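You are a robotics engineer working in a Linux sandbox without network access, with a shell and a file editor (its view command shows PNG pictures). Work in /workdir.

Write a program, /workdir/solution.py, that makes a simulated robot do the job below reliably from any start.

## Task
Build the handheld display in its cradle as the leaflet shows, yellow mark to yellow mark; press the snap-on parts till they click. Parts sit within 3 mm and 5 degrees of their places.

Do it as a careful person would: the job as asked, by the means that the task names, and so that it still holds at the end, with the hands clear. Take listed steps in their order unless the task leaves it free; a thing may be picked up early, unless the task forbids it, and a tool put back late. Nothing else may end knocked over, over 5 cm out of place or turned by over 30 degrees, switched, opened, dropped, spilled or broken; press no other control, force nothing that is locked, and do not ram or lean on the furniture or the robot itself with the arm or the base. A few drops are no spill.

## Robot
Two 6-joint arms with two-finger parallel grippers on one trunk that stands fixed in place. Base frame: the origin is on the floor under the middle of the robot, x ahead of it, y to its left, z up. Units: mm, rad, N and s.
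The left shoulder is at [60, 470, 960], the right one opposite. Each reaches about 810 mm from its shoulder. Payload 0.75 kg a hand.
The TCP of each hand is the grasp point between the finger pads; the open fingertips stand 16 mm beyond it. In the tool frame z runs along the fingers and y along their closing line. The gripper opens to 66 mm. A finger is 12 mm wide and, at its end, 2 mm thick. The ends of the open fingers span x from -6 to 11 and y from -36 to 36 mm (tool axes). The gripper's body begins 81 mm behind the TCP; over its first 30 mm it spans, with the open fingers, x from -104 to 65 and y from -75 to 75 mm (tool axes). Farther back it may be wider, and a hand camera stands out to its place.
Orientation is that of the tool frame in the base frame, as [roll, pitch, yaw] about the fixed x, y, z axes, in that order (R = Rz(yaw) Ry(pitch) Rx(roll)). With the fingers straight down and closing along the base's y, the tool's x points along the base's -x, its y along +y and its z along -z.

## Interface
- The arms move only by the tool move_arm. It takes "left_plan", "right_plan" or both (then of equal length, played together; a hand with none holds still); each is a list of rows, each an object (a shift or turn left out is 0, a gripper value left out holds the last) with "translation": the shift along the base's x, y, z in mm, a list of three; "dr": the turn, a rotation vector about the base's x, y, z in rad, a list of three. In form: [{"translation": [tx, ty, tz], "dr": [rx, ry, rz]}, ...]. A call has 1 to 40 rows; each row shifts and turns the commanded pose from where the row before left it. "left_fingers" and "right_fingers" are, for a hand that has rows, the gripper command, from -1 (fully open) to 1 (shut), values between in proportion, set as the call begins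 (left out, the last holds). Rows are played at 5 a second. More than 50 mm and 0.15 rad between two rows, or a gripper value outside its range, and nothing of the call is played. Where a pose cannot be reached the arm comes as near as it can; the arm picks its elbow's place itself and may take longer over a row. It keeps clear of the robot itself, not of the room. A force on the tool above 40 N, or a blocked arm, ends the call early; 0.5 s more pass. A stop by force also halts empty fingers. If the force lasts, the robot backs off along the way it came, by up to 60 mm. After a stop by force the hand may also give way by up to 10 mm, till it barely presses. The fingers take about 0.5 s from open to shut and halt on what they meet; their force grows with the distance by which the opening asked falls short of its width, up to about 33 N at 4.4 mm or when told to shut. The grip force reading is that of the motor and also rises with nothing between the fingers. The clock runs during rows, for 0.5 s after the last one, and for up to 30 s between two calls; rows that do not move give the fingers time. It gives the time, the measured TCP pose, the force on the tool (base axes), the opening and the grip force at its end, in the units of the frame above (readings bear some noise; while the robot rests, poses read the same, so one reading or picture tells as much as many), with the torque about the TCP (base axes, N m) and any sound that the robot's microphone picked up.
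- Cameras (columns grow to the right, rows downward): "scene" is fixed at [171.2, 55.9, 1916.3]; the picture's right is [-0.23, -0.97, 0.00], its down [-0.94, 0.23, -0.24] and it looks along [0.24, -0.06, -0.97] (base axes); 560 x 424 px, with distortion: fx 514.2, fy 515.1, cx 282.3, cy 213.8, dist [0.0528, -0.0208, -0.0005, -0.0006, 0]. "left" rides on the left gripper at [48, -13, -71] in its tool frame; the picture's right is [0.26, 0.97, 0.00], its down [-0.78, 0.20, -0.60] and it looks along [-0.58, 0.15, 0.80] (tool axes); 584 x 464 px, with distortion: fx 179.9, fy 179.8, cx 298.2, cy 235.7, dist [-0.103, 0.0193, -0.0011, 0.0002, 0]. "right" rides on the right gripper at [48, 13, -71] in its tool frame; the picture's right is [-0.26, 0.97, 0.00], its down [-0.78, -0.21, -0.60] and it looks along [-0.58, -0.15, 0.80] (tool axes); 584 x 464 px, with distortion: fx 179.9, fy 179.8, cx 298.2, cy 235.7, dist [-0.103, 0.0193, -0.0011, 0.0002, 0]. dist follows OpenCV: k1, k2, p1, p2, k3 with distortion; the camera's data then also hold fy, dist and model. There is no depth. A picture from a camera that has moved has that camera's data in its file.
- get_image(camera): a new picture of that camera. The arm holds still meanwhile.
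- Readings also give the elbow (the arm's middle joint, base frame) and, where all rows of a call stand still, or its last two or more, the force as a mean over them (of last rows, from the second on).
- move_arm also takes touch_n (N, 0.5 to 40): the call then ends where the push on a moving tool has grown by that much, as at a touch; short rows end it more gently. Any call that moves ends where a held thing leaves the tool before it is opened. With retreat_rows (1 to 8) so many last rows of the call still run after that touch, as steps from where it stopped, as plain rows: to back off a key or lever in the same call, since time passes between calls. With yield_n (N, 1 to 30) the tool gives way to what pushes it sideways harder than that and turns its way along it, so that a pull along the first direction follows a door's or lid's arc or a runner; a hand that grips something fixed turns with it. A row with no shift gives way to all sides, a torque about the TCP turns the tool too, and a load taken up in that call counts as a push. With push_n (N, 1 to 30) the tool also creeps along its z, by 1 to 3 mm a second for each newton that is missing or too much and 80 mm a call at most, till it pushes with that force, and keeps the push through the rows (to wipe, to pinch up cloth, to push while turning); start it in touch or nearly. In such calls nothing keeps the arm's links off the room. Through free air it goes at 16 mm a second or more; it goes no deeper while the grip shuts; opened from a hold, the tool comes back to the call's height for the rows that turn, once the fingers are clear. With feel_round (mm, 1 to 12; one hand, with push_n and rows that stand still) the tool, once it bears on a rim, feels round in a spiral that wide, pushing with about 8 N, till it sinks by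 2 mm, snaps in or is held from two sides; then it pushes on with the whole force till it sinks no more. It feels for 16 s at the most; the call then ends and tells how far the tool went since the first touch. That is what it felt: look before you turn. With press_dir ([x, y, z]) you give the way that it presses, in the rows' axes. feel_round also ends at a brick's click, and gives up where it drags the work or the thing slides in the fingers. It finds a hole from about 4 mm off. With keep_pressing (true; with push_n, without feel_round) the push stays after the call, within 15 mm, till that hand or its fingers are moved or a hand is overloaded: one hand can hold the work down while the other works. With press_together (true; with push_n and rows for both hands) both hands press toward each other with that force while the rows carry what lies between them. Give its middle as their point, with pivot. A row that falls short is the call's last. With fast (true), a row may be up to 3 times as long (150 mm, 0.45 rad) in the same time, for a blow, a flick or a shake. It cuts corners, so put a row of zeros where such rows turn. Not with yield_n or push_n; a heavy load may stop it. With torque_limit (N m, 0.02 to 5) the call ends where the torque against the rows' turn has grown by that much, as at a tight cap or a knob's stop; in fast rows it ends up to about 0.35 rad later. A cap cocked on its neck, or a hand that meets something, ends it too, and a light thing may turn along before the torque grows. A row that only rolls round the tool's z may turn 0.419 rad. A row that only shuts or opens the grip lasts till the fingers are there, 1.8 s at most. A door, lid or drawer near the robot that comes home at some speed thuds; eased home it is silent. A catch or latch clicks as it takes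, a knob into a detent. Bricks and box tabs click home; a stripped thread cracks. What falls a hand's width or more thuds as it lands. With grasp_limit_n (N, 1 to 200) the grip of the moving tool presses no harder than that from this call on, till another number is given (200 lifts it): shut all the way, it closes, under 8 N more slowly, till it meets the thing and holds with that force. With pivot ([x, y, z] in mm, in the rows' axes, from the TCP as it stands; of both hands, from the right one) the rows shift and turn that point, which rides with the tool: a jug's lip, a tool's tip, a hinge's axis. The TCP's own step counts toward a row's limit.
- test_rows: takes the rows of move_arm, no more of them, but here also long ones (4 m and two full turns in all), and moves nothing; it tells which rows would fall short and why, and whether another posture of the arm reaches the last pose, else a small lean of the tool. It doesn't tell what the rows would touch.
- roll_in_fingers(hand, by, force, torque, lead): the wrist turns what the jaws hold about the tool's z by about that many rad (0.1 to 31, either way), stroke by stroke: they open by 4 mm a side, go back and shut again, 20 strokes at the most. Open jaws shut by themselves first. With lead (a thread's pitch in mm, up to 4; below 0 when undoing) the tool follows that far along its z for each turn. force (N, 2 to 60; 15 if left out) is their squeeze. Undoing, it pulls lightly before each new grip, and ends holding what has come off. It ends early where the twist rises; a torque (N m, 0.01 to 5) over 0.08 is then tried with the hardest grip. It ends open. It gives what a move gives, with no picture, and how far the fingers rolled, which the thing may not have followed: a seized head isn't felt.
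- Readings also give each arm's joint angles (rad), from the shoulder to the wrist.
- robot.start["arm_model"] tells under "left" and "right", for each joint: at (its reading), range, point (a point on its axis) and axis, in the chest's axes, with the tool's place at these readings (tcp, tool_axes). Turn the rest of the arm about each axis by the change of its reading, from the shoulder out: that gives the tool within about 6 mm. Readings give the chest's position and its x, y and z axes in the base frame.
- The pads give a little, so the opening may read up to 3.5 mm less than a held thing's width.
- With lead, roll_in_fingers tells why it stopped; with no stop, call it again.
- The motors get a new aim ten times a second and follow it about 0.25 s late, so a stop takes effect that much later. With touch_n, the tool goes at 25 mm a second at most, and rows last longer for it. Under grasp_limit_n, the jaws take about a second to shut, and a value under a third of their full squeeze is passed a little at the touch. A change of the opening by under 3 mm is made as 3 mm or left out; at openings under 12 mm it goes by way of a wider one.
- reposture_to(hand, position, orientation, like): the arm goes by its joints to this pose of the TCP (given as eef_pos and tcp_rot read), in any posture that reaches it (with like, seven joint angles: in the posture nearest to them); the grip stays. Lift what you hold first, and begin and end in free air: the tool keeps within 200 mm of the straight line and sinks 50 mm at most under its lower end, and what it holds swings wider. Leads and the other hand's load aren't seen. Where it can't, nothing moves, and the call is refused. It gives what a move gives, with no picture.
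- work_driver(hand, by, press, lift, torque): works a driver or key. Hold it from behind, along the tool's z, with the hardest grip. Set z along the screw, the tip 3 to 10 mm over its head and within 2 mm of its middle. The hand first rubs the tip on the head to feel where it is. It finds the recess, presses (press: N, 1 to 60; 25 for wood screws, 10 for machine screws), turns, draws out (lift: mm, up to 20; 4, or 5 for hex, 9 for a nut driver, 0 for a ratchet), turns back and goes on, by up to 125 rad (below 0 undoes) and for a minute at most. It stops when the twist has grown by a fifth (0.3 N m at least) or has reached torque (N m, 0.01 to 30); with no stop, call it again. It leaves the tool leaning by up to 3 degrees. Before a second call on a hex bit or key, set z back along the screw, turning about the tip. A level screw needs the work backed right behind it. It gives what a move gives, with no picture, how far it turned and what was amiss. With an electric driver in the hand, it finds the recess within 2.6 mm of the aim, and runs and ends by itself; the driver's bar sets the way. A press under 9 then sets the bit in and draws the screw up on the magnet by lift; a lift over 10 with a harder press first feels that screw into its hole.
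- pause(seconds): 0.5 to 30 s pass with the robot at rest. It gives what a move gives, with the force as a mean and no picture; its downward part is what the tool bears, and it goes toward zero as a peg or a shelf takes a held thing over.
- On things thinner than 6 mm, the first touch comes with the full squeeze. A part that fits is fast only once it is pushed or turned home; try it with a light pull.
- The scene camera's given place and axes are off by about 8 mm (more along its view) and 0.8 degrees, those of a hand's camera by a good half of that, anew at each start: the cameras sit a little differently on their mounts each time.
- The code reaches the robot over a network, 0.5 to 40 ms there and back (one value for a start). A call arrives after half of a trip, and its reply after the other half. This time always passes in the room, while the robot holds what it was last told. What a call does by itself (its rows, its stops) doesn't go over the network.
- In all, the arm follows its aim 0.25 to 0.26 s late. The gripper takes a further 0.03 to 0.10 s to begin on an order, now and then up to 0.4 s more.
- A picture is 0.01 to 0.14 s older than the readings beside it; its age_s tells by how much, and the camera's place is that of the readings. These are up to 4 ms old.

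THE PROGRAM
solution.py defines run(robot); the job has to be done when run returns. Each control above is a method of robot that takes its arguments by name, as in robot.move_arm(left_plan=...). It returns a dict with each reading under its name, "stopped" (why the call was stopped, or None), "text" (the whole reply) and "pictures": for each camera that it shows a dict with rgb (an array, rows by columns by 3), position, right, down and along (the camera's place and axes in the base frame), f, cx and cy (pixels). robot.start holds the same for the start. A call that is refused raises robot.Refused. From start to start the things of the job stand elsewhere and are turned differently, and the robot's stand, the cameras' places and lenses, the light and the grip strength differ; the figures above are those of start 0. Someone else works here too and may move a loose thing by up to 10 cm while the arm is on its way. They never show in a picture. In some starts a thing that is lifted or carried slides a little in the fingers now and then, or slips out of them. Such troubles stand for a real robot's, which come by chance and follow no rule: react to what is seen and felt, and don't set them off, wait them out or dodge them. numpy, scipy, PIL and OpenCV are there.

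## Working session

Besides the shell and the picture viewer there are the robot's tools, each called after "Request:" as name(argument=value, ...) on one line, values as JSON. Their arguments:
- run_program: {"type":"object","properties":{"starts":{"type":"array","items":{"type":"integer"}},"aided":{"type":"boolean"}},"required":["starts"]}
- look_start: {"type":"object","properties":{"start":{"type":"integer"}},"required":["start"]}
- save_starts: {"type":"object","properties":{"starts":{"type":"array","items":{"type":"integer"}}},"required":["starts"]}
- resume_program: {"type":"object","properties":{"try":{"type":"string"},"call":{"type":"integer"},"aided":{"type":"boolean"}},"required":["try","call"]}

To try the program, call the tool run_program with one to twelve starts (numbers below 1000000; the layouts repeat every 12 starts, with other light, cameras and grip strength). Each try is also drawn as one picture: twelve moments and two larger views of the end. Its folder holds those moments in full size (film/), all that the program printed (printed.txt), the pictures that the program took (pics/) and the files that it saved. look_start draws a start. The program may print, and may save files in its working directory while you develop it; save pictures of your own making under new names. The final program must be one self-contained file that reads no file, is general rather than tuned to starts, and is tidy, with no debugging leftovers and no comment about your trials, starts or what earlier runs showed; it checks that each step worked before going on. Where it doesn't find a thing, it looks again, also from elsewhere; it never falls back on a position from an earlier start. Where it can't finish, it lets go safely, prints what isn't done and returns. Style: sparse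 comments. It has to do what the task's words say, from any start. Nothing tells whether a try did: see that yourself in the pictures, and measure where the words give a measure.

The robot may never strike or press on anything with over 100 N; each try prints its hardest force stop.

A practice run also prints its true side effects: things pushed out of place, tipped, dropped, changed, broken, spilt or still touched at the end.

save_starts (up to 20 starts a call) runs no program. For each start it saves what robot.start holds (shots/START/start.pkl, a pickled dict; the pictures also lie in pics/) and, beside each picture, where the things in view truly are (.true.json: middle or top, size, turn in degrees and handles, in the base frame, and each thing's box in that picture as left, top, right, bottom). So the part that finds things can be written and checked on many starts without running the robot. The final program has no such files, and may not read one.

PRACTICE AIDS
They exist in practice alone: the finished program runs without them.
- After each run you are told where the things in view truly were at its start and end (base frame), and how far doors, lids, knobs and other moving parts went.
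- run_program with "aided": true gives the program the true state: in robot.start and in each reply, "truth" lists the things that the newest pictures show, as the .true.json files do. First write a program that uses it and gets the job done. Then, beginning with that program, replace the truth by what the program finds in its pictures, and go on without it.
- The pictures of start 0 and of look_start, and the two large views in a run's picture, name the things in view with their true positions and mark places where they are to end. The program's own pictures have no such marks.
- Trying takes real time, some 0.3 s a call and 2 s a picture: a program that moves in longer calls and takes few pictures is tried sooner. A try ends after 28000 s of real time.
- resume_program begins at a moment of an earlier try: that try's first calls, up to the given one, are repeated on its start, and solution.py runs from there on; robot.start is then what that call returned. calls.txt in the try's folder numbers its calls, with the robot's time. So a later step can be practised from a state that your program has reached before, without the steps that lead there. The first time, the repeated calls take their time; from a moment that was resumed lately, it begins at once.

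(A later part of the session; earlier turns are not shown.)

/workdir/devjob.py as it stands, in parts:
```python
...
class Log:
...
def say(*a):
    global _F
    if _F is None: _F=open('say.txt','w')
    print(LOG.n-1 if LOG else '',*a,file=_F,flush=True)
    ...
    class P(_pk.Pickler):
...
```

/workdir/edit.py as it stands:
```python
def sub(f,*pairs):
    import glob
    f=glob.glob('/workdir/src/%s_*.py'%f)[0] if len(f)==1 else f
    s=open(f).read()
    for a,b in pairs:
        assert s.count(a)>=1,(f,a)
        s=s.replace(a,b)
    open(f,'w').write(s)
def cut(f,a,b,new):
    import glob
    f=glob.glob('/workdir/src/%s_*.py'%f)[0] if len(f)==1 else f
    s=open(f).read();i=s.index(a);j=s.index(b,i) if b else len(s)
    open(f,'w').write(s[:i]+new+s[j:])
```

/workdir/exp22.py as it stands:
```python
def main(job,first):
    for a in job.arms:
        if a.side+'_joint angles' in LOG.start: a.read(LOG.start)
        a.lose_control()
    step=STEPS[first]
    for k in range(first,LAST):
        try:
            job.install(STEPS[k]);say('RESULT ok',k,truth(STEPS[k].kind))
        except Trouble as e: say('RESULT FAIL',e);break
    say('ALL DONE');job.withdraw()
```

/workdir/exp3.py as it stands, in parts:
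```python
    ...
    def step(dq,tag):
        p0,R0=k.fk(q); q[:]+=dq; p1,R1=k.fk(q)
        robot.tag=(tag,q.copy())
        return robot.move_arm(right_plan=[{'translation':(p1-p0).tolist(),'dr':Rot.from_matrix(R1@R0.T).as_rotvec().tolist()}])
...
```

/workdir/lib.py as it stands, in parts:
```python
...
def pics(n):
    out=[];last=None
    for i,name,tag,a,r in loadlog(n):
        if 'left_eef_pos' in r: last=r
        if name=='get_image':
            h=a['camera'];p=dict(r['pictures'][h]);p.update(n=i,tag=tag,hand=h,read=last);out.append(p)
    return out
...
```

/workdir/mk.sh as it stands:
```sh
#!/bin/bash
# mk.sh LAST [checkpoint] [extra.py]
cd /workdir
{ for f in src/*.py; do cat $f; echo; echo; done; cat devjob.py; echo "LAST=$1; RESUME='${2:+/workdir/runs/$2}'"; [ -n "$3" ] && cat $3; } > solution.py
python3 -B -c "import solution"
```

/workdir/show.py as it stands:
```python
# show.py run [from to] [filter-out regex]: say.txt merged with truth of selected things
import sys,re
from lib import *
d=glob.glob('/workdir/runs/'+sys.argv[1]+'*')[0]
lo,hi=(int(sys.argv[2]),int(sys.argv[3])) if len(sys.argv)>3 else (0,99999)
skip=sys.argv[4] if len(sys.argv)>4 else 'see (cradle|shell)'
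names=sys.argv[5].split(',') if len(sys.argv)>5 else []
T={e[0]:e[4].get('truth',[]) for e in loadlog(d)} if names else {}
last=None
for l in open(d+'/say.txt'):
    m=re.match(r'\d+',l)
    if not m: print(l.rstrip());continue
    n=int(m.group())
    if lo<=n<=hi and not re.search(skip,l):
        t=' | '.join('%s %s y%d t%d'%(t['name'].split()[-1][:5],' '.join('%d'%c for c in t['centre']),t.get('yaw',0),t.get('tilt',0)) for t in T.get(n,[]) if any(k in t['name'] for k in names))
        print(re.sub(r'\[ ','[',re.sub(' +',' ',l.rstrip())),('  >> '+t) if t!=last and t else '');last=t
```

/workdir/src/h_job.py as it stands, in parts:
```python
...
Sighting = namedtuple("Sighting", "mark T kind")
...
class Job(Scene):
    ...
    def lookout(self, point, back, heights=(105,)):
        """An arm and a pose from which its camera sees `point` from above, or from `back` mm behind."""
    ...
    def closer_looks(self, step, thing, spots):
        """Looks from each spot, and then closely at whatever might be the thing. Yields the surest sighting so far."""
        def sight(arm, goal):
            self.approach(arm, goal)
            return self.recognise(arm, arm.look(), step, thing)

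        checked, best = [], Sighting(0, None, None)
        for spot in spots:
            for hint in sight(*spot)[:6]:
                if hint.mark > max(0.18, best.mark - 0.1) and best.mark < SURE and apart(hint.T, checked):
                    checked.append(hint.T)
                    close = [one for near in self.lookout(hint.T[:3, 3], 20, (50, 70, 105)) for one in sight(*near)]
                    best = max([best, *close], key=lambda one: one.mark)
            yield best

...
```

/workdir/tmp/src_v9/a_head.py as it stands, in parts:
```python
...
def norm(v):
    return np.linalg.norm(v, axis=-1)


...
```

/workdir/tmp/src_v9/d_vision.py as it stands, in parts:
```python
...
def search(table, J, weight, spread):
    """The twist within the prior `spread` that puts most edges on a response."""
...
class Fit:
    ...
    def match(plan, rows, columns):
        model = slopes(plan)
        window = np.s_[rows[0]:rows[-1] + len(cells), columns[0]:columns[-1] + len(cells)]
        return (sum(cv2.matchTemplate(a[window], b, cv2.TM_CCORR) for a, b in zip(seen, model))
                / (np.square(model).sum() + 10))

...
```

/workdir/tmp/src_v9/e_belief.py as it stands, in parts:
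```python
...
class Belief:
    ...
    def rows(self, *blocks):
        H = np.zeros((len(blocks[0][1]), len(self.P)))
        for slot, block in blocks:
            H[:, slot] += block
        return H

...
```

```bash
cd /workdir && cat src/d_vision.py
```

```text
# ---------------------------------------------------------------- fitting models to pictures

class View:
    """A picture, its lens and the best known pose of its camera."""
    lenses = {}

    def __init__(self, picture):
        self.rgb = np.asarray(picture["rgb"], np.float32)
        self.f = np.array([picture["f"], picture.get("fy", picture["f"])])
        self.c = np.array([picture["cx"], picture["cy"]])
        self.dist = np.array(picture.get("dist", [0] * 5), float)
        self.size = np.array(self.rgb.shape[1::-1])
        axes = np.array([picture["right"], picture["down"], picture["along"]], float).T
        self.T = pose(picture["position"], Rotation.from_matrix(axes).as_matrix())
        self.blurred = {}

    def pixels(self, q):
        z = np.maximum(q[..., 2], 0.2 * norm(q[..., :2]) + 1e-6)
        x, y = q[..., 0] / z, q[..., 1] / z
        k1, k2, p1, p2, k3 = self.dist
        r = x * x + y * y
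        gain = 1 + r * (k1 + r * (k2 + r * k3))
        return np.stack([x * gain + 2 * p1 * x * y + p2 * (r + 2 * x * x),
                         y * gain + 2 * p2 * x * y + p1 * (r + 2 * y * y)], -1) * self.f + self.c

    def project(self, pts):
        return self.pixels(apply(inv(self.T), pts))

    def rays(self, uv):
        key = (*self.f, *self.c, *self.dist)
        if key not in self.lenses:
            grid = np.stack(np.meshgrid(*map(np.arange, self.size)), -1).reshape(-1, 1, 2).astype(np.float32)
            K = np.array([[self.f[0], 0, self.c[0]], [0, self.f[1], self.c[1]], [0, 0, 1]])
            xy = cv2.undistortPointsIter(grid, K, self.dist, None, None, (cv2.TERM_CRITERIA_COUNT, 30, 0))
            self.lenses[key] = xy.reshape(*self.size[::-1], 2)
        xy = lookup(self.lenses[key], uv).astype(float)
        d = np.concatenate([xy, np.ones_like(xy[..., :1])], -1) @ self.T[:3, :3].T
        return d / norm(d)[..., None]

    def shows(self, uv, margin=3):
        """The gripper's body may fill the lowest fifth of a picture."""
        return ((uv > margin) & (uv < self.size * [1, 0.8] - 1 - margin)).all(-1)

    def image(self, scale):
        if scale not in self.blurred:
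            self.blurred[scale] = cv2.GaussianBlur(self.rgb, (0, 0), 0.6 * scale) if scale > 1 else self.rgb
        return self.blurred[scale]


def lookup(image, uv):
    pts = np.asarray(uv, np.float32).reshape(-1, 2)
    padded = np.vstack([pts, np.zeros((1024 - len(pts) % 1024, 2), np.float32)]).reshape(-1, 1024, 2)
    out = cv2.remap(image, padded, None, cv2.INTER_LINEAR, borderMode=cv2.BORDER_REPLICATE)
    return out.reshape(-1, *image.shape[2:])[:len(pts)].reshape(*np.shape(uv)[:-1], *image.shape[2:])


class Edges:
    """The visible edge points of the bodies in `group`, each with the colour profile expected across it."""
    TAPS = np.arange(-3.25, 3.3, 0.5)

    def __init__(self, view, group, others=(), scale=1, most=900):
        self.view, self.scale, eye = view, scale, view.T[:3, 3]
        parts = []
        for index, (shape, T) in enumerate(group):
            sight = shape.pts - apply(inv(T), eye)
            k = np.flatnonzero(shape.sharp | ((shape.n0 * sight).sum(1) * (shape.n1 * sight).sum(1) < 0))
            parts.append(np.c_[apply(T, shape.pts[k]), shape.along[k] @ T[:3, :3].T, np.full(len(k), index)])
        parts = np.vstack(parts)
        parts = parts[view.shows(view.project(parts[:, :3]), 4 * scale)]
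        scene = [*group, *others]
        sight = parts[:, :3] - eye
        parts = parts[cast(scene, eye, sight / norm(sight)[:, None])[0] > norm(sight) - 0.7]
        uv = view.project(parts[:, :3])
        tangent = (view.project(parts[:, :3] + 0.01 * parts[:, 3:6]) - uv) * 100
        length = norm(tangent) + 1e-6
        spacing = max(2.0 * scale, length.sum() / most)
        keep = np.diff(np.cumsum(np.minimum(length / spacing, 1)) // 1, prepend=0) > 0
        parts, uv, tangent = parts[keep], uv[keep], (tangent / length[:, None])[keep]
        normal = tangent[:, ::-1] * [1, -1]

        taps = uv[:, None] + normal[:, None] * self.TAPS[:, None] * scale
        depth, colour, owner = cast(scene, eye, view.rays(taps).reshape(-1, 3))
        depth, owner = depth.reshape(-1, 14), owner.reshape(-1, 14)
        far = norm(parts[:, :3] - eye)[:, None]
        own = ((owner == parts[:, 6:7]) & (np.abs(depth - far) < 0.03 * scale * far))[:, 6:8].any(1)
        covered = ((owner >= len(group)) & (depth < far - 1) | (owner == -2)).any(1) | ~view.shows(taps, 0).all(1)
        colour = colour.reshape(-1, 14, 3)
        step = norm(colour[:, 7] - colour[:, 6])
        slope = gaussian_filter1d(np.diff(colour, axis=1), 1.7, axis=1, mode="constant")
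        k = own & ~covered & (step > 8)
        self.pts, self.uv, self.normal, self.tangent, self.slope = parts[k, :3], uv[k], normal[k], tangent[k], slope[k]
        contrast = np.sqrt((self.slope ** 2).sum((1, 2)))
        self.weight = contrast / (contrast + 25)

    def response(self, reach):
        """How well each profile matches the picture at shifts of half a scaled pixel, within +-reach steps."""
        along = np.arange(-reach - 6.5, reach + 7) * 0.5 * self.scale
        line = self.uv[:, None] + self.normal[:, None] * along[:, None]
        image = self.view.image(self.scale)
        seen = sum(lookup(image, line + self.tangent[:, None] * k * self.scale) for k in (-0.8, 0, 0.8)) / 3
        seen = sliding_window_view(np.diff(seen, axis=1), 13, axis=1)
        window = np.exp(-0.5 * (np.arange(-6, 7) / 4.0) ** 2).astype(np.float32)
        match = np.einsum("nscw,nwc->ns", seen, (self.slope * window[:, None]).astype(np.float32))
        energy = np.einsum("nscw,w->ns", seen * seen, window)
        expected = np.sqrt(np.einsum("nwc,w->n", self.slope ** 2, window))[:, None]
        match = match / expected / np.sqrt(energy + 4 + (0.2 * expected) ** 2)
        return np.where(self.view.shows(line[:, 6:-7], 0), match, 0)

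    def bleed(self):
        """Which way, and how much, each edge is pushed by a bright side that is overexposed."""
        behind, ahead = (lookup(self.view.rgb, self.uv + side * 2.5 * self.normal).mean(1) for side in SIDES)
        return np.clip((behind - ahead) / 60, -1, 1) * np.clip((np.maximum(behind, ahead) - 225) / 25, 0.25, 1)

    def jacobian(self, frame):
        """Pixels across each edge for a small twist of the group in `frame`."""
        local = apply(inv(frame), self.pts)
        steps = np.diag([0.01] * 3 + [1e-4] * 3)
        return np.stack([((self.view.project(apply(frame @ twist(d), local)) - self.uv) * self.normal).sum(1) / d.sum()
                         for d in steps], 1)


def peaks(table, centre, width):
    """Per row: place (in steps from the middle) and height of the best peak near `centre`."""
    reach = table.shape[1] // 2
    steps = np.arange(-reach, reach + 1)
    is_peak = np.zeros(table.shape, bool)
    is_peak[:, 1:-1] = (table[:, 1:-1] >= table[:, :-2]) & (table[:, 1:-1] > table[:, 2:])
    best = np.where(is_peak, table * np.exp(-0.5 * ((steps - centre[:, None]) / width) ** 2), 0).argmax(1)
    best, rows = np.clip(best, 1, 2 * reach - 1), np.arange(len(table))
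    a, b, c = table[rows, best - 1], table[rows, best], table[rows, best + 1]
    return (best - reach + np.clip(0.5 * (a - c) / np.minimum(a - 2 * b + c, -1e-6), -1, 1),
            np.where(is_peak[rows, best], np.maximum(b, 0), 0))


def search(table, J, weight, spread):
    """The twist within the prior `spread` that puts most edges on a response."""
    reach, rows, rng = table.shape[1] // 2, np.arange(len(table)), np.random.default_rng(0)
    gain = np.pad(np.maximum(table, 0) ** 2 * weight[:, None], ((0, 0), (1, 1))) / weight.sum()
    gain, J = gaussian_filter1d(gain, 1.0, axis=1), (J @ spread).astype(np.float32)
    best = np.zeros((1, 6))
    for width in (1.1, 0.45, 0.2, 0.08):
        trial = np.vstack([best, best[rng.integers(len(best), size=1200)] + width * rng.standard_normal((1200, 6))])
        index = np.clip(np.rint(trial.astype(np.float32) @ J.T).astype(int) + reach + 1, 0, 2 * reach + 2)
        best = trial[np.argsort(0.004 * (trial ** 2).sum(1) - gain[rows, index].sum(1))[:12]]
    return spread @ best[0]


BLEED = 0.8


class Fit:
    """Moves `group` as one body till its edges lie on the picture's.

    `doubt` is the covariance of a twist in `frame` beforehand. The picture alone says: info @ twist = pull.
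    """

    def __init__(self, view, group, frame, doubt, others=()):
        doubt = doubt + np.diag([1e-4] * 3 + [1e-8] * 3)
        prior, spread = np.linalg.inv(doubt), root(doubt)
        self.frame, self.score, self.count = frame, 0.0, 0
        play = norm(spread[:3]).max() * view.f[0] / norm(frame[:3, 3] - view.T[:3, 3])
        size = np.ptp(view.project(np.vstack([apply(T, s.corners) for s, T in group])), axis=0).min()
        scales = (4, 2, 1, 1) if play > 6 and size > 60 else (2, 1, 1) if play > 1.5 and size > 25 else (1, 1)
        for stage, scale in enumerate(scales):
            move = self.frame @ inv(frame)
            edges = Edges(view, [(s, move @ T) for s, T in group], others, scale, 350 if scale > 1 else 800)
            self.count = len(edges.pts)
            if self.count < 5:
                self.score = 0.0
                break
            J = edges.jacobian(self.frame) * 2 / scale
            reach = int(np.clip(2.6 * norm(J @ spread).max(), 8, 40)) if stage == 0 else 8
            table = edges.response(reach)
            if group[0][0].glossy:
                table = np.maximum(table, -0.75 * table)
            d = np.r_[search(table, J, edges.weight, spread) if stage == 0 else np.zeros(6), BLEED]
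            J, belief = np.c_[J, edges.bleed() / scale], block_diag(prior, BLEED ** -2)
            expected = np.r_[-untwist(inv(frame) @ self.frame), BLEED]
            for width in (3.0, 2.5, 2.0, 1.5, 1.5):
                at, height = peaks(table, J @ d, 1.5 * width)
                w = edges.weight * height ** 2 / (1 + ((at - J @ d) / width) ** 2) ** 2 * min(1.0, 60 / self.count)
                info = (J.T * w) @ J
                d = np.linalg.solve(info + belief, (J.T * w) @ at + belief @ expected)
            self.frame = self.frame @ twist(d[:6])
            self.info = info[:6, :6] - np.outer(info[6, :6], info[6, :6]) / (info[6, 6] + belief[6, 6])
            self.pull = (self.info + prior) @ untwist(inv(frame) @ self.frame)
            self.edges, agreement = edges, height * np.exp(-0.5 * ((at - J @ d) / 1.8) ** 2)
            self.agree = agreement  #D
            self.score = float(agreement @ edges.weight / edges.weight.sum())


def tint(rgb):
    rgb = np.asarray(rgb, float) + 15
    return rgb / rgb.sum(-1, keepdims=True) - 1 / 3


def colours(view, shape, T, others):
    """Seen and expected colours at points on a body, and which points lie on it and which beside it."""
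    uv = view.project(apply(T, shape.corners))
    low, high = uv.min(0), uv.max(0)
    uv = np.stack(np.meshgrid(*np.linspace(low - 4, high + 4, 40).T), -1).reshape(-1, 2)
    uv = uv[view.shows(uv)]
    _, expected, owner = cast([(shape, T), *others], view.T[:3, 3], view.rays(uv))
    return lookup(view.rgb, uv), expected, owner == 0, (owner != 0) & (expected.max(1) > 20)


def shaded(view, shape, T, others):
    """The shape as dim as it looks in the shadow of the fingers."""
    seen, expected, on, _ = colours(view, shape, T, others)
    shape = copy(shape)
    if on.sum() > 60:
        shape.light = np.clip(np.median(seen[on].sum(1) / expected[on].sum(1)), 0.2, 1)
    return shape


def unlike(seen, expected):
    """How far seen colours are from expected ones, with little regard to light and saturation."""
    light = np.log((seen.sum(-1) + 60) / (expected.sum(-1) + 60))
    seen, expected = tint(seen), tint(expected)
    strength = np.clip((seen * expected).sum(-1) / (norm(expected) ** 2 + 1e-6), 0.55, 1.4)
    return (norm(seen - strength[..., None] * expected) / 0.07) ** 2 + (light / 0.9) ** 2


def likeness(view, shape, T, others):
    seen, expected, on, beside = colours(view, shape, T, others)
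    if on.sum() < 60:
        return 0.0
    match = np.exp(-unlike(seen, expected))
    _, hue, share = np.unique(np.rint(tint(expected[on]) * 7) @ (1, 10, 100), return_inverse=True, return_counts=True)
    return np.average(match[on], weights=share[hue] ** -0.6) * (0.5 + 0.5 * match[beside].sum() / max(beside.sum(), 1))


def unexplained(view, shape, scene):
    """The view, painted over wherever the scene accounts for its colours as well as the shape would."""
    uv = np.stack(np.meshgrid(*(np.arange(0.5, size, 2) for size in view.size)), -1)
    expected = cast(scene, view.T[:3, 3], view.rays(uv).reshape(-1, 3))[1].reshape(*uv.shape[:2], 3)
    seen, known = lookup(view.rgb, uv), view.shows(uv) & (expected.max(2) > 20)
    seen = seen * np.median((expected.sum(2) / (seen.sum(2) + 1))[known])
    own = np.min([unlike(seen, solid.colour) for solid in shape.solids[:2]], 0)
    novel = np.clip(4 * (np.minimum(unlike(seen, expected), 1.5) - own), 0, 1) * known
    novel = cv2.resize(cv2.medianBlur(novel.astype(np.float32), 3), view.size)[..., None]
    painted = copy(view)
    painted.rgb, painted.blurred = (novel * view.rgb + (1 - novel) * PAINT).astype(np.float32), {}
    return painted


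def standing_out(view, painted, shape, T, others):
    """How much more of a body is left unpainted than of its surroundings."""
    seen, _, on, beside = colours(view, shape, T, others)
    left = norm(colours(painted, shape, T, others)[0] - PAINT) / (norm(seen - PAINT) + 1)
    return left[on].sum() / (on.sum() + 1) - 1.5 * left[beside].sum() / (beside.sum() + 1)


def mismatch(view, corners, scenes):
    """How far the picture is from each scene's colours round `corners`."""
    uv = view.project(corners)
    uv = np.stack(np.meshgrid(*np.linspace(uv.min(0) - 4, uv.max(0) + 4, 60).T), -1).reshape(-1, 2)
    on = view.shows(uv)
    seen, misses = lookup(view.rgb, uv)[on], []
    for scene in scenes:
        expected = cast(scene, view.T[:3, 3], view.rays(uv))[1]
        expected = cv2.GaussianBlur(expected.reshape(60, 60, 3), (0, 0), 1.0).reshape(-1, 3)[on]
        gain = np.clip((seen * expected).sum(0) / ((expected ** 2).sum(0) + 1), 0.5, 2.2)
        misses.append(np.abs(seen - gain * expected).sum() / (on.sum() + 1))
    return np.array(misses) + 1


def dimple(view, face):
    """How bright the middle of a small round face is, as a share of a ring round it."""
    spots = np.array(list(product(np.arange(-1.5, 1.6, 0.5), np.arange(-1.5, 1.6, 0.5), [0])))
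    grey = lookup(view.rgb, view.project(apply(face, spots[:, None] + loft(([(0, 0), *disc(8)], 0))))).sum(2) + 15
    return (grey[:, 0] / np.percentile(grey[:, 1:], 20, axis=1)).min()


def slopes(image):
    """Colour gradients along x and y, of unit length where they are strong."""
    image = cv2.GaussianBlur(np.asarray(image, np.float32), (0, 0), 1.0)
    gx, gy = cv2.Sobel(image, -1, 1, 0, scale=1 / 8), cv2.Sobel(image, -1, 0, 1, scale=1 / 8)
    size = np.sqrt((gx * gx + gy * gy).sum(2, keepdims=True) + 12)
    return gx / size, gy / size


def sketch(bodies, eye, centre, cells):
    """The colours that `eye` would see through a level grid round `centre`."""
    rays = np.stack([*np.meshgrid(cells, cells), np.zeros((len(cells),) * 2)], -1).reshape(-1, 3) + centre - eye
    return cast(bodies, eye, rays / norm(rays)[:, None])[1].reshape(len(cells), -1, 3).astype(np.float32)


def sightings(view, shape, foot, ground, period, count):
    """The flat poses at which the body best matches the picture, laid out on the plane of the body's top."""
    radius, eye, top = norm(shape.corners[:, :2]).max(), view.T[:3, 3], foot + shape.face
    step = float(np.clip(radius / 14, 1.3, 4))
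    half, reach = int(radius / step) + (4 if period else 9), 1.1 * (eye[2] - top) + radius
    cells, span = np.arange(-half, half + 1) * step, np.arange(-reach - 8 * step, reach + 8 * step, step)
    pts = np.stack([*np.meshgrid(eye[0] + span, eye[1] + span), np.full((len(span),) * 2, top)], -1)
    uv, mask = view.project(pts), np.ones(view.rgb.shape[:2], np.float32)
    for solid, U in ((solid, U) for s, U in view.fingers for solid in s.solids):
        cv2.fillConvexPoly(mask, cv2.convexHull(view.project(apply(U, solid.pts)).astype(np.int32)), 0)
    clear = (view.shows(uv) * lookup(cv2.erode(mask, np.ones((9, 9))), uv))[..., None]
    seen = [g * clear for g in slopes(lookup(view.image(2 if step > 2 else 1), uv))]
    pts = pts[half:-half, half:-half]
    best, turn = np.zeros(pts.shape[:2], np.float32), np.zeros(pts.shape[:2])

    def match(plan, rows, columns):
        model = slopes(plan)
        window = np.s_[rows[0]:rows[-1] + len(cells), columns[0]:columns[-1] + len(cells)]
        return (sum(cv2.matchTemplate(a[window], b, cv2.TM_CCORR) for a, b in zip(seen, model))
                / (np.square(model).sum() + 10))

    def bodies(x, y):
        return [(shape, flat(x, y, foot)), *((s, flat(x, y, foot) @ U) for s, U in ground)]

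    everywhere = np.arange(len(pts))
    if period:
        plan = sketch(bodies(0, 0), np.array([0, 0, top + 3000]), (0, 0, top), cells)
        for yaw in np.arange(0, period, 2 * step / radius):
            M = cv2.getRotationMatrix2D((half, half), -yaw / DEG, 1)
            score = match(cv2.warpAffine(plan, M, plan.shape[:2], borderMode=cv2.BORDER_REPLICATE), *[everywhere] * 2)
            best, turn = np.maximum(best, score), np.where(score > best, yaw, turn)
    else:
        for rows, columns in product(np.array_split(everywhere, 6), repeat=2):
            centre = pts[rows[len(rows) // 2], columns[len(columns) // 2]]
            best[np.ix_(rows, columns)] = match(sketch(bodies(*centre[:2]), eye, centre, cells), rows, columns)
    found = []
    for _ in range(count):
        row, column = np.unravel_index(best.argmax(), best.shape)
        if best[row, column] > 0.15:
            found.append(flat(*pts[row, column, :2], foot, turn[row, column]))
        cv2.circle(best, (int(column), int(row)), int(0.6 * radius / step) + 3, 0, -1)
    return found
```

```bash
cd /workdir && python3 show.py 044_start186 1140 2200 'see|nudge|shade' "wheel" | cut -c1-200 | grep -v "sight \[\]" | awk '!/sight/ || NR<14' | head -70; grep -h "knob \[" runs/04[14]*/say.txt | grep -v adopt| head -24
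```

```text
1141 gripped 21.1 19.4 [-5.9 -0.4 1.4] 
1146 DROPPED knob [661.7 -349.2 849.3] [576.1 -173.8 849.1] 
1146 TROUBLE harness drop 
1157 sight [(0.07, [795.0, -211.0, 746.0], 'knob')] 
1162 sight [(0.17, [495.0, -7.0, 781.0], 'tipped knob'), (0.15, [512.0, -8.0, 781.0], 'tipped knob')] 
1167 sight [(0.14, [596.0, -212.0, 746.0], 'knob'), (0.12, [595.0, -212.0, 746.0], 'knob'), (0.12, [597.0, -235.0, 746.0], 'knob')] 
1177 sight [(0.21, [665.0, -344.0, 746.0], 'knob'), (0.21, [665.0, -344.0, 746.0], 'knob'), (0.2, [665.0, -344.0, 746.0], 'knob')] 
1181 sight [(0.17, [665.0, -344.0, 746.0], 'knob'), (0.17, [666.0, -345.0, 746.0], 'knob'), (0.17, [665.0, -344.0, 746.0], 'knob')] 
1187 sight [(0.47, [664.0, -344.0, 746.0], 'knob'), (0.41, [666.0, -344.0, 746.0], 'knob'), (0.39, [666.0, -344.0, 746.0], 'knob')] 
1191 sight [(0.17, [665.0, -343.0, 746.0], 'knob'), (0.16, [665.0, -343.0, 746.0], 'knob'), (0.16, [665.0, -343.0, 746.0], 'knob')] 
1197 sight [(0.1, [605.0, -401.0, 746.0], 'knob'), (0.09, [605.0, -395.0, 746.0], 'knob'), (0.09, [604.0, -394.0, 746.0], 'knob')] 
1212 sight [(0.21, [512.0, 28.0, 781.0], 'tipped knob'), (0.19, [512.0, -0.0, 781.0], 'tipped knob'), (0.18, [510.0, 30.0, 781.0], 'tipped knob')] 
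1216 sight [(0.32, [509.0, 73.0, 749.0], 'knob'), (0.24, [512.0, 69.0, 758.0], 'tipped knob'), (0.21, [513.0, 27.0, 781.0], 'tipped knob')] 
1251 adopt knob 0.32 [508.9 73.1 749. ] 0 0 
1255 retrieve knob left 21.67088137239989 (3, 7) 14 270.0 38.0 False 
1260 TROUBLE the knob is not where it was 
1379 adopt knob 0.27 [508. 72.5 749.1] 0 0 
1384 retrieve knob left 21.67088137239989 (3, 7) 14 270.0 38.0 False 
1389 TROUBLE the knob is not where it was 
1526 adopt tipped knob 0.23 [654. -341.6 746.3] 171 0 
1536 retrieve tipped knob right 21.67088137239989 (3, np.float64(7.335440686199945)) 14 180.0 38.0 True 
1541 TROUBLE the knob is not where it was 
1672 adopt knob 0.2 [466.3 207.9 744.4] 0 0 
1676 knob left [33. 0. 0. 30.] 
1682 TROUBLE the knob is not where it was 
1814 adopt knob 0.2 [510.2 72.5 749.1] 0 0 
1819 retrieve knob left 21.67088137239989 (3, 7) 14 270.0 38.0 False 
1828 TROUBLE the fingers do not get down beside the knob 
1955 adopt tipped knob 0.22 [511.8 -4.1 781.2] 2 0 
1965 retrieve tipped knob left 16.0 (3, np.float64(7.335440686199945)) 6 90.0 38.0 False 
1988 gripped 0.0 11.6 [-5.8 4.9 3.3] 
1988 TROUBLE the knob is not in the fingers 
2085 adopt knob 0.39 [666. -344.4 746. ] 0 0 
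2090 knob right [30. 0. 45. 165.] 
2108 gripped 20.8 17.4 [-2.8 -0.1 4.1] 
2119 hover [0.4 -0.8 21.3 -3.6 4.2 -4.4] 
2129 down [3.2 -1.9 11.9 -8.6 -11.9 -9.3] 
2139 hover [1.4 -1.1 21.2 -1.9 -7. -2.9] 
2148 down [0.4 -0.3 4.6 0.9 -5.2 -4.4] 
2153 left True [0.7 -0.2 0.4 0.1 0.3 -0. ] 
2162 touch [-1.7 2.2 0.9] 
2163 press 4 [-0.1 -0.1 -0.1] F [6.9 4.5 12.3] 
2164 press 8 [-0.4 -0.1 -0.1] F [1.3 1.7 14.2] 
2165 press 12 [-1. -0.3 -0.4] F [2.5 1. 18.4] 
2166 press 16 [-1.2 -0.7 -0.4] F [8.7 7.9 21.4] 
2167 TEXT ['heard: snap'] 
2167 press 20 [-1.8 -2.1 -1.5] F [3.7 3.3 23.1] 
2172 left True [0.3 -0.2 0. 0.1 0.1 -0. ] 
2172 RESULT ok 17 knob [] 
2172 ALL DONE 
54 knob [ 671.9 -382.9  746. ] 0 0.57
54 knob [ 669.9 -340.3  746. ] 0 0.66
54 knob [ 665.2 -388.8  746. ] 0 0.62
54 knob [ 650.9 -408.6  746. ] 0 0.61
54 knob [ 687.2 -399.6  746. ] 0 0.67
54 knob [ 690.4 -364.1  746. ] 0 0.61
54 knob [ 672.5 -405.9  746. ] 0 0.72
54 knob [ 667.8 -394.   746. ] 0 0.67
54 knob [ 657.8 -381.9  746. ] 0 0.66
54 knob [ 703.2 -387.7  746. ] 0 0.65
54 knob [ 677.1 -383.2  746. ] 0 0.54
54 knob [ 646.  -391.9  746. ] 0 0.62
54 knob [ 671.6 -382.4  746. ] 0 0.72
1089 DROPPED knob [ 666.  -391.2  847.8] [ 621.8 -264.1  845. ]
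1358 RESULT ok 17 knob []
54 knob [ 669.3 -340.3  746. ] 0 0.51
54 knob [ 664.6 -388.7  746. ] 0 0.64
54 knob [ 652.3 -408.2  746. ] 0 0.74
54 knob [ 687.6 -400.9  746. ] 0 0.69
54 knob [ 689.2 -363.3  746. ] 0 0.57
54 knob [ 670.9 -406.1  746. ] 0 0.61
54 knob [ 667.6 -394.1  746. ] 0 0.62
1145 DROPPED knob [381.5  -9.9 838.5] [380.1  -9.7 856.8]
1620 RESULT FAIL 17 knob []
```

```bash
cd /workdir && cat > t74.py <<'E'
from lib import *
import re
for r,a,b,xy in (('044_start186',1146,2090,(665,-344)),('044_start176',1089,1300,None),('044_start183',1145,1330,(380,-9))):
    d='runs/'+r;P={p['n']:p for p in pics(d)};rows=[]
    if xy is None:
        l=[l for l in open(d+'/say.txt') if 'adopt' in l][-1];print(l);xy=[float(x) for x in re.search(r'\[(.*)\]',l).group(1).split()[:2]]
    for l in open(d+'/say.txt'):
        m=re.match(r'(\d+)   sight (.*)',l)
        if m and a<=int(m.group(1))<=b:
            n=int(m.group(1));s=[x for x in eval(m.group(2)) if np.hypot(x[1][0]-xy[0],x[1][1]-xy[1])<12]
            v=np.array([*xy,755])-P[n]['position'];zen=np.degrees(np.arctan2(np.hypot(*v[:2]),-v[2]))
            if zen<52: rows.append((round(zen),round(np.linalg.norm(v)),s[0][0] if s else 0,s[0][2] if s else '',n))
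    print(r);[print('  ',x) for x in sorted(rows)]
E
python3 t74.py
```

```text
044_start186
   (7, 124, 0.2, 'knob', 1788)
   (7, 125, 0.16, 'knob', 1929)
   (7, 126, 0.17, 'knob', 1181)
   (7, 126, 0.18, 'knob', 1353)
   (7, 126, 0.18, 'knob', 1500)
   (7, 126, 0.18, 'knob', 1552)
   (7, 126, 0.18, 'knob', 2019)
   (11, 127, 0.17, 'knob', 1798)
   (11, 128, 0.17, 'knob', 1191)
   (11, 128, 0.18, 'tipped knob', 1363)
   (11, 129, 0.23, 'tipped knob', 1510)
   (12, 128, 0.17, 'knob', 1939)
   (14, 180, 0.26, 'knob', 1558)
   (15, 180, 0.22, 'knob', 1548)
   (17, 221, 0.21, 'knob', 1177)
   (17, 221, 0.24, 'knob', 2015)
   (17, 222, 0.22, 'knob', 1583)
   (17, 222, 0.22, 'knob', 1784)
   (17, 222, 0.23, 'knob', 1496)
   (17, 223, 0.23, 'knob', 1349)
   (17, 223, 0.24, 'knob', 1925)
   (29, 244, 0, '', 1172)
   (29, 244, 0, '', 1344)
   (29, 244, 0, '', 1491)
   (29, 244, 0, '', 1779)
   (29, 244, 0, '', 1920)
   (29, 244, 0, '', 2010)
   (29, 245, 0, '', 1578)
   (35, 155, 0.39, 'knob', 2024)
   (37, 220, 0, '', 1152)
   (42, 273, 0.45, 'knob', 1359)
   (42, 273, 0.47, 'knob', 1187)
   (42, 273, 0.47, 'knob', 1935)
   (42, 274, 0.48, 'knob', 1794)
   (43, 272, 0.46, 'knob', 1506)
   (43, 273, 0.47, 'knob', 1588)
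   (43, 273, 0.47, 'knob', 2030)
   (44, 242, 0, '', 1157)
   (45, 283, 0, '', 1369)
   (45, 284, 0, '', 1197)
   (45, 284, 0, '', 1516)
   (45, 284, 0, '', 1593)
   (45, 284, 0, '', 2035)
   (45, 286, 0, '', 1804)
   (45, 286, 0, '', 1945)
   (50, 309, 0, '', 1486)
   (50, 309, 0, '', 1915)
   (50, 310, 0, '', 1573)
   (50, 310, 0, '', 1774)
   (50, 310, 0, '', 2005)
   (50, 312, 0, '', 1167)
   (50, 312, 0, '', 1339)
1280   adopt knob 0.17 [ 671.3 -385.1  745.9] 0 0

044_start176
   (8, 127, 0.17, 'knob', 1194)
   (8, 130, 0.16, 'knob', 1099)
   (12, 220, 0.23, 'knob', 1220)
   (12, 221, 0.24, 'knob', 1125)
   (21, 188, 0.24, 'knob', 1095)
   (21, 188, 0.24, 'knob', 1190)
   (31, 205, 0, '', 1105)
   (31, 207, 0, '', 1200)
   (35, 263, 0, '', 1120)
   (35, 263, 0, '', 1215)
   (42, 272, 0, '', 1135)
   (42, 273, 0, '', 1230)
   (43, 279, 0.44, 'knob', 1130)
   (44, 280, 0.45, 'knob', 1225)
044_start183
   (8, 121, 0.38, 'knob', 1154)
   (11, 120, 0.35, 'knob', 1224)
   (11, 120, 0.35, 'knob', 1291)
   (12, 182, 0.52, 'knob', 1150)
   (14, 181, 0.52, 'knob', 1288)
   (14, 182, 0.51, 'knob', 1221)
   (16, 181, 0.48, 'knob', 1297)
   (16, 182, 0.5, 'knob', 1230)
   (17, 126, 0.5, 'knob', 1249)
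   (18, 184, 0.46, 'knob', 1160)
   (32, 244, 0.56, 'knob', 1302)
   (32, 245, 0.57, 'knob', 1235)
   (32, 246, 0.61, 'knob', 1165)
   (47, 294, 0, '', 1240)
   (47, 295, 0, '', 1170)
   (47, 295, 0, '', 1307)
```

```bash
cd /workdir && python3 - <<'E'
from edit import *
sub('h',('''        checked, best = [], Sighting(0, None, None)
''','''        checked, best, back = [], Sighting(0, None, None), 75 if step.kind == "knob" else 20
'''),
('''self.lookout(hint.T[:3, 3], 20, (50, 70, 105)) for one in sight(*near)]''','''self.lookout(hint.T[:3, 3], back, (50, 70, 105)) for one in sight(*near)]'''))
E
sed -n 1146,1153p runs/044_start186/calls.txt | cut -c1-150; ./mk.sh 18 044_start186/cp_17.pkl exp22.py
```

```text
1146 1691.6 s move_arm
1147 1693.2 s move_arm
1148 1694.2 s move_arm
1149 1694.9 s reposture_to
1150 1696.4 s move_arm
1151 1697.7 s move_arm
1152 1697.8 s get_image
1153 1707.3 s move_arm
```

Request:
resume_program(try="044_start186", call=1151, aided=true)

```text
start 186: the program ran to its end; ended at 1930 s after 119 calls; force stops 0; side effects: none; picture: runs/047_start186/film.png
truly, at the start (base frame, mm): back shell middle [423.0, -239.0, 752.0], turned -105.0 degrees; round speaker middle [503.0, -395.0, 745.0], turned -77.0 degrees; white spacer middle [619.0, -227.0, 752.0], turned -88.0 degrees; white spacer middle [621.0, -279.0, 752.0], turned -88.0 degrees; white spacer middle [622.0, -331.0, 752.0], turned -88.0 degrees; white spacer middle [624.0, -383.0, 752.0], turned -88.0 degrees; circuit board middle [432.0, 340.0, 771.0], turned -65.0 degrees; light guide middle [494.0, 413.0, 758.0], turned -70.0 degrees; diffuser middle [530.0, 328.0, 757.0], turned -67.0 degrees; black screen middle [567.0, 244.0, 758.0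], turned -64.0 degrees; battery middle [444.0, -396.0, 745.0], turned -76.0 degrees; backlight frame middle [490.0, 207.0, 763.0], turned -67.0 degrees; steel bezel middle [608.0, 362.0, 756.0], turned -67.0 degrees; front cover middle [525.0, -284.0, 751.0], turned -94.0 degrees; red key cap middle [669.0, -226.0, 752.0], turned -88.0 degrees; yellow key cap middle [671.0, -278.0, 752.0], turned -88.0 degrees
truly, at the end (base frame, mm): back shell middle [500.0, -9.0, 762.0], turned -90.0 degrees; round speaker middle [500.0, -40.0, 759.0], turned -57.0 degrees; circuit board middle [500.0, -9.0, 781.0], turned -90.0 degrees; diffuser middle [501.0, 11.0, 778.0], turned -89.0 degrees; black screen middle [500.0, 11.0, 779.0], turned -90.0 degrees; battery middle [500.0, 11.0, 759.0], turned -90.0 degrees; backlight frame middle [500.0, 11.0, 775.0], turned -90.0 degrees; steel bezel middle [500.0, 11.0, 780.0], turned -90.0 degrees; front cover middle [500.0, -9.0, 775.0], turned -91.0 degrees; yellow key cap middle [500.0, -36.0, 793.0], turned -117.0 degrees; green key cap middle [484.0, -36.0, 793.0], turned -112.0 degrees; black wheel cap middle [500.0, -63.0, 795.0], turned -53.0 degrees; panel holder middle [530.0, 328.0, 748.0], turned -67.0 degrees; tare key middle [409.0, -852.0, 791.0], slid to -0.0 (shut 0.0, open 2.0); peg holder middle [640.0, -304.0, 745.0], turned -87.0 degrees; bench scale middle [335.0, -910.0, 778.0], turned 90.0 degrees
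truly, parts that move: tare key slides from 0 (shut) to 2 (open) mm: -0 at the start, -0 to -0 on the way, -0 at the end
```

```bash
cd /workdir && python3 show.py 047_start186 0 9999 'see |shade|nudge|press' | cut -c1-200 | head -70
```

```text
1125 knob right [30. 0. 45. 165.] 
1130 TROUBLE the knob is not where it was 
1135 sight [(0.27, [666.0, -345.0, 746.0], 'knob'), (0.26, [666.0, -345.0, 746.0], 'knob'), (0.26, [666.0, -345.0, 746.0], 'knob')] 
1139 sight [(0.33, [666.0, -345.0, 746.0], 'knob'), (0.32, [666.0, -345.0, 746.0], 'knob'), (0.32, [666.0, -345.0, 746.0], 'knob')] 
1145 sight [(0.27, [665.0, -345.0, 746.0], 'knob'), (0.27, [666.0, -345.0, 746.0], 'knob'), (0.26, [665.0, -345.0, 746.0], 'knob')] 
1150 sight [(0.17, [498.0, 2.0, 781.0], 'tipped knob'), (0.13, [510.0, -2.0, 781.0], 'tipped knob'), (0.13, [498.0, -0.0, 781.0], 'tipped knob')] 
1155 sight [(0.16, [598.0, -213.0, 740.0], 'knob'), (0.16, [598.0, -213.0, 740.0], 'knob'), (0.16, [598.0, -213.0, 740.0], 'knob')] 
1160 sight [] 
1165 sight [(0.22, [666.0, -345.0, 746.0], 'knob'), (0.22, [666.0, -345.0, 746.0], 'knob'), (0.22, [666.0, -345.0, 746.0], 'knob')] 
1170 sight [(0.47, [665.0, -344.0, 746.0], 'knob'), (0.4, [667.0, -344.0, 746.0], 'knob'), (0.39, [668.0, -344.0, 746.0], 'knob')] 
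1174 sight [(0.37, [666.0, -345.0, 746.0], 'knob'), (0.37, [666.0, -345.0, 746.0], 'knob'), (0.36, [666.0, -345.0, 746.0], 'knob')] 
1174 adopt knob 0.37 [666.4 -344.8 745.9] 0 0 
1179 knob right [30. 0. 45. 165.] 
1195 gripped 21.1 18.7 [-1.4 -1. 3.8] 
1206 hover [-0.5 -0.7 19.5 -9.5 -3.2 -5.5] 
1217 down [0. -0.2 1.8 -0.4 2. -3.8] 
1222 left True [0.3 -0.2 0.4 0.1 0.1 0. ] 
1231 touch [-0.6 1.5 1.2] 
1236 TEXT ['heard: snap'] 
1241 left True [0. -0.2 0. 0.1 0. 0. ] 
1241 RESULT ok 17 [] 
1241 ALL DONE 
```

```bash
cd /workdir && cat fin.py && python3 fin.py && wc solution.py && awk 'length>120' solution.py | wc -l && awk '{print length}' solution.py | sort -n | tail -3 && grep -n "say(\|#D\|truth\|open(" solution.py
```

```text
# fin.py : the finished program from src/
import glob,re
t='\n\n'.join(open(f).read().rstrip('\n')+'\n' for f in sorted(glob.glob('/workdir/src/*.py')))
t=''.join(l for l in t.splitlines(True) if not l.lstrip().startswith('say(') and not l.rstrip().endswith('#D'))
assert 'say(' not in t
compile(t,'s','exec');open('/workdir/solution.py','w').write(t);print(t.count('\n'),'lines')
1976 lines
  1976  13045 101889 solution.py
28
129
129
131
```

```bash
cd /workdir && grep -n '.\{121,\}' src/*.py | grep -v "say("
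```

```text
src/c_parts.py:15:    return Solid(loft((rect(length, width, x, y), z0), (rect(length, width, x, y), z1), (ridge, z2)), WHITE, vague=vague)
src/c_parts.py:19:    return Shape([slab(rect(196.2, 103.3), 0, 8.5, (205, 212, 215)), slab(rect(10, 40, 91.2), 8.5, 8.7, (240, 228, 110)),
src/c_parts.py:52:    return Shape([slab(rect(68, 46), 3.2, 12, WHITE, [slab(rect(59.2, 41.2), 5.8, 12.01, WHITE, edges=False), *notches]),
src/c_parts.py:100:    "panel holder": Shape([slab(rect(284, 244), 0, 5, FOAM), *(slab(rect(*p), 5, 17, PINK) for p in PEDESTALS.values())]),
src/c_parts.py:153:    **{kind: (740, [], 2 * np.pi) for kind in (*HOLDERS, "cradle", "shell", "cover", "battery")}, "speaker": (740, [], 0),
src/f_arm.py:24:    # joint offsets, shoulder and elbow sag, twists of base and tool, a twist that only holds near by, the camera's mount
src/g_scene.py:68:        shape = shaded(view, SHAPES.get("held " + thing.kind, thing.shape), frame, others) if thing.holder else thing.shape
src/h_job.py:178:        pts = np.stack(np.meshgrid(*np.linspace(0.3 - shape.high[:2], shape.high[:2] - 0.3, 21).T, 0), -1).reshape(-1, 3)
src/h_job.py:191:            for seen in sightings(painted if colour is PAINT else view, shape, BENCH_Z + foot, floor(colour), period, 3 - large):
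src/h_job.py:221:        fits = [fit for fit in fits if self.surface(fit[1][None, :3, 3], thing)[0] < fit[1][2, 3] + 6 or fit[2] in FLIPPED]
src/h_job.py:223:            seated = self.assess(arm, view, step.kind, raised(seat, step.leave), (3, 0.02, 0.02), [], self.bodies(thing))
src/h_job.py:229:            if mark > 0.12 and self.vacant(kind, T, twins) and apart(T, sheets) and (left := unexplained_share(kind, T)) < limit:
src/h_job.py:260:        spots = [*self.lookout(last, 45), *self.lookout(last, -45), *(spot for spot in far if spot[0].at_ease(spot[1], 0))]
src/h_job.py:296:        pts = np.vstack([BODY, *(f.pts[f.pts[:, 2] > -25] + (0, side * opening / 2, 0) for side, f in zip(SIDES, FINGERS))])
src/h_job.py:516:        """Batches of ways to lay the held thing down, each a cost and the hand's pose: its home, then the bare bench."""
src/h_job.py:519:            yield [(3 * turn * (thing.period > np.pi), home @ flat(0, 0, 0, turn) @ inv(thing.T)) for turn in (0, np.pi)]
src/h_job.py:523:                T = pose((0, 0, 0), rotation((0, 0, yaw_of(self.seat(step)) + turn)) @ rotation(-roll * level[:, 1]) @ level)
src/h_job.py:525:                askew = abs(wrap(turn, thing.period if thing.kind == step.kind else np.pi)) if thing.period or roll else 0
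src/h_job.py:551:        """Pushes the low corner of a part, `held` in the hand, into the pocket's. Returns its height if it got there."""
src/h_job.py:602:        self.reset(thing, self.seat(step), spread(thing, 0.8, 1.2, 0.004, 0.02) * (1 if loose else 0.4), self.built[step.base])
src/h_job.py:692:        """Tells the foot of a tipped part, which has a bore, from its top. Returns whether either could be looked at."""
src/h_job.py:705:        """Ways to grip a stray: the heading in degrees, the step that holds it so, and how high the gripped sides are."""
src/h_job.py:707:        height = step.grip[1] if thing.kind == step.kind else top - 4 if top > 20 and thing.kind in FLIPPED else top / 2 - 3.5
src/h_job.py:712:                yield from ((heading + off, held, top) for off in (0, -20, 20)[:3 if thing.kind in TIPPED and room > 6 else 1])
src/h_job.py:730:                            + 4 * np.clip(3.5 - purchase, 0, 8) + 1.5 * (held.room < 14) + 2 * bool(thing.period and heading % 90))
src/h_job.py:731:                    ways.append((cost + self.chance.uniform(0, thing.tries), arm, held, heading * DEG, lean * DEG, useful))
src/h_job.py:751:                    self.reset(cover, flat(*cover.pose()[:2, 3], BENCH_Z, yaw_of(cover.pose())), spread(cover, 3, 0, 0, 0.03))
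src/h_job.py:800:                thing.stuck = thing.strayed and not (isinstance(trouble, Lost) or thing.parent or thing.holder or thing.stuck)
```

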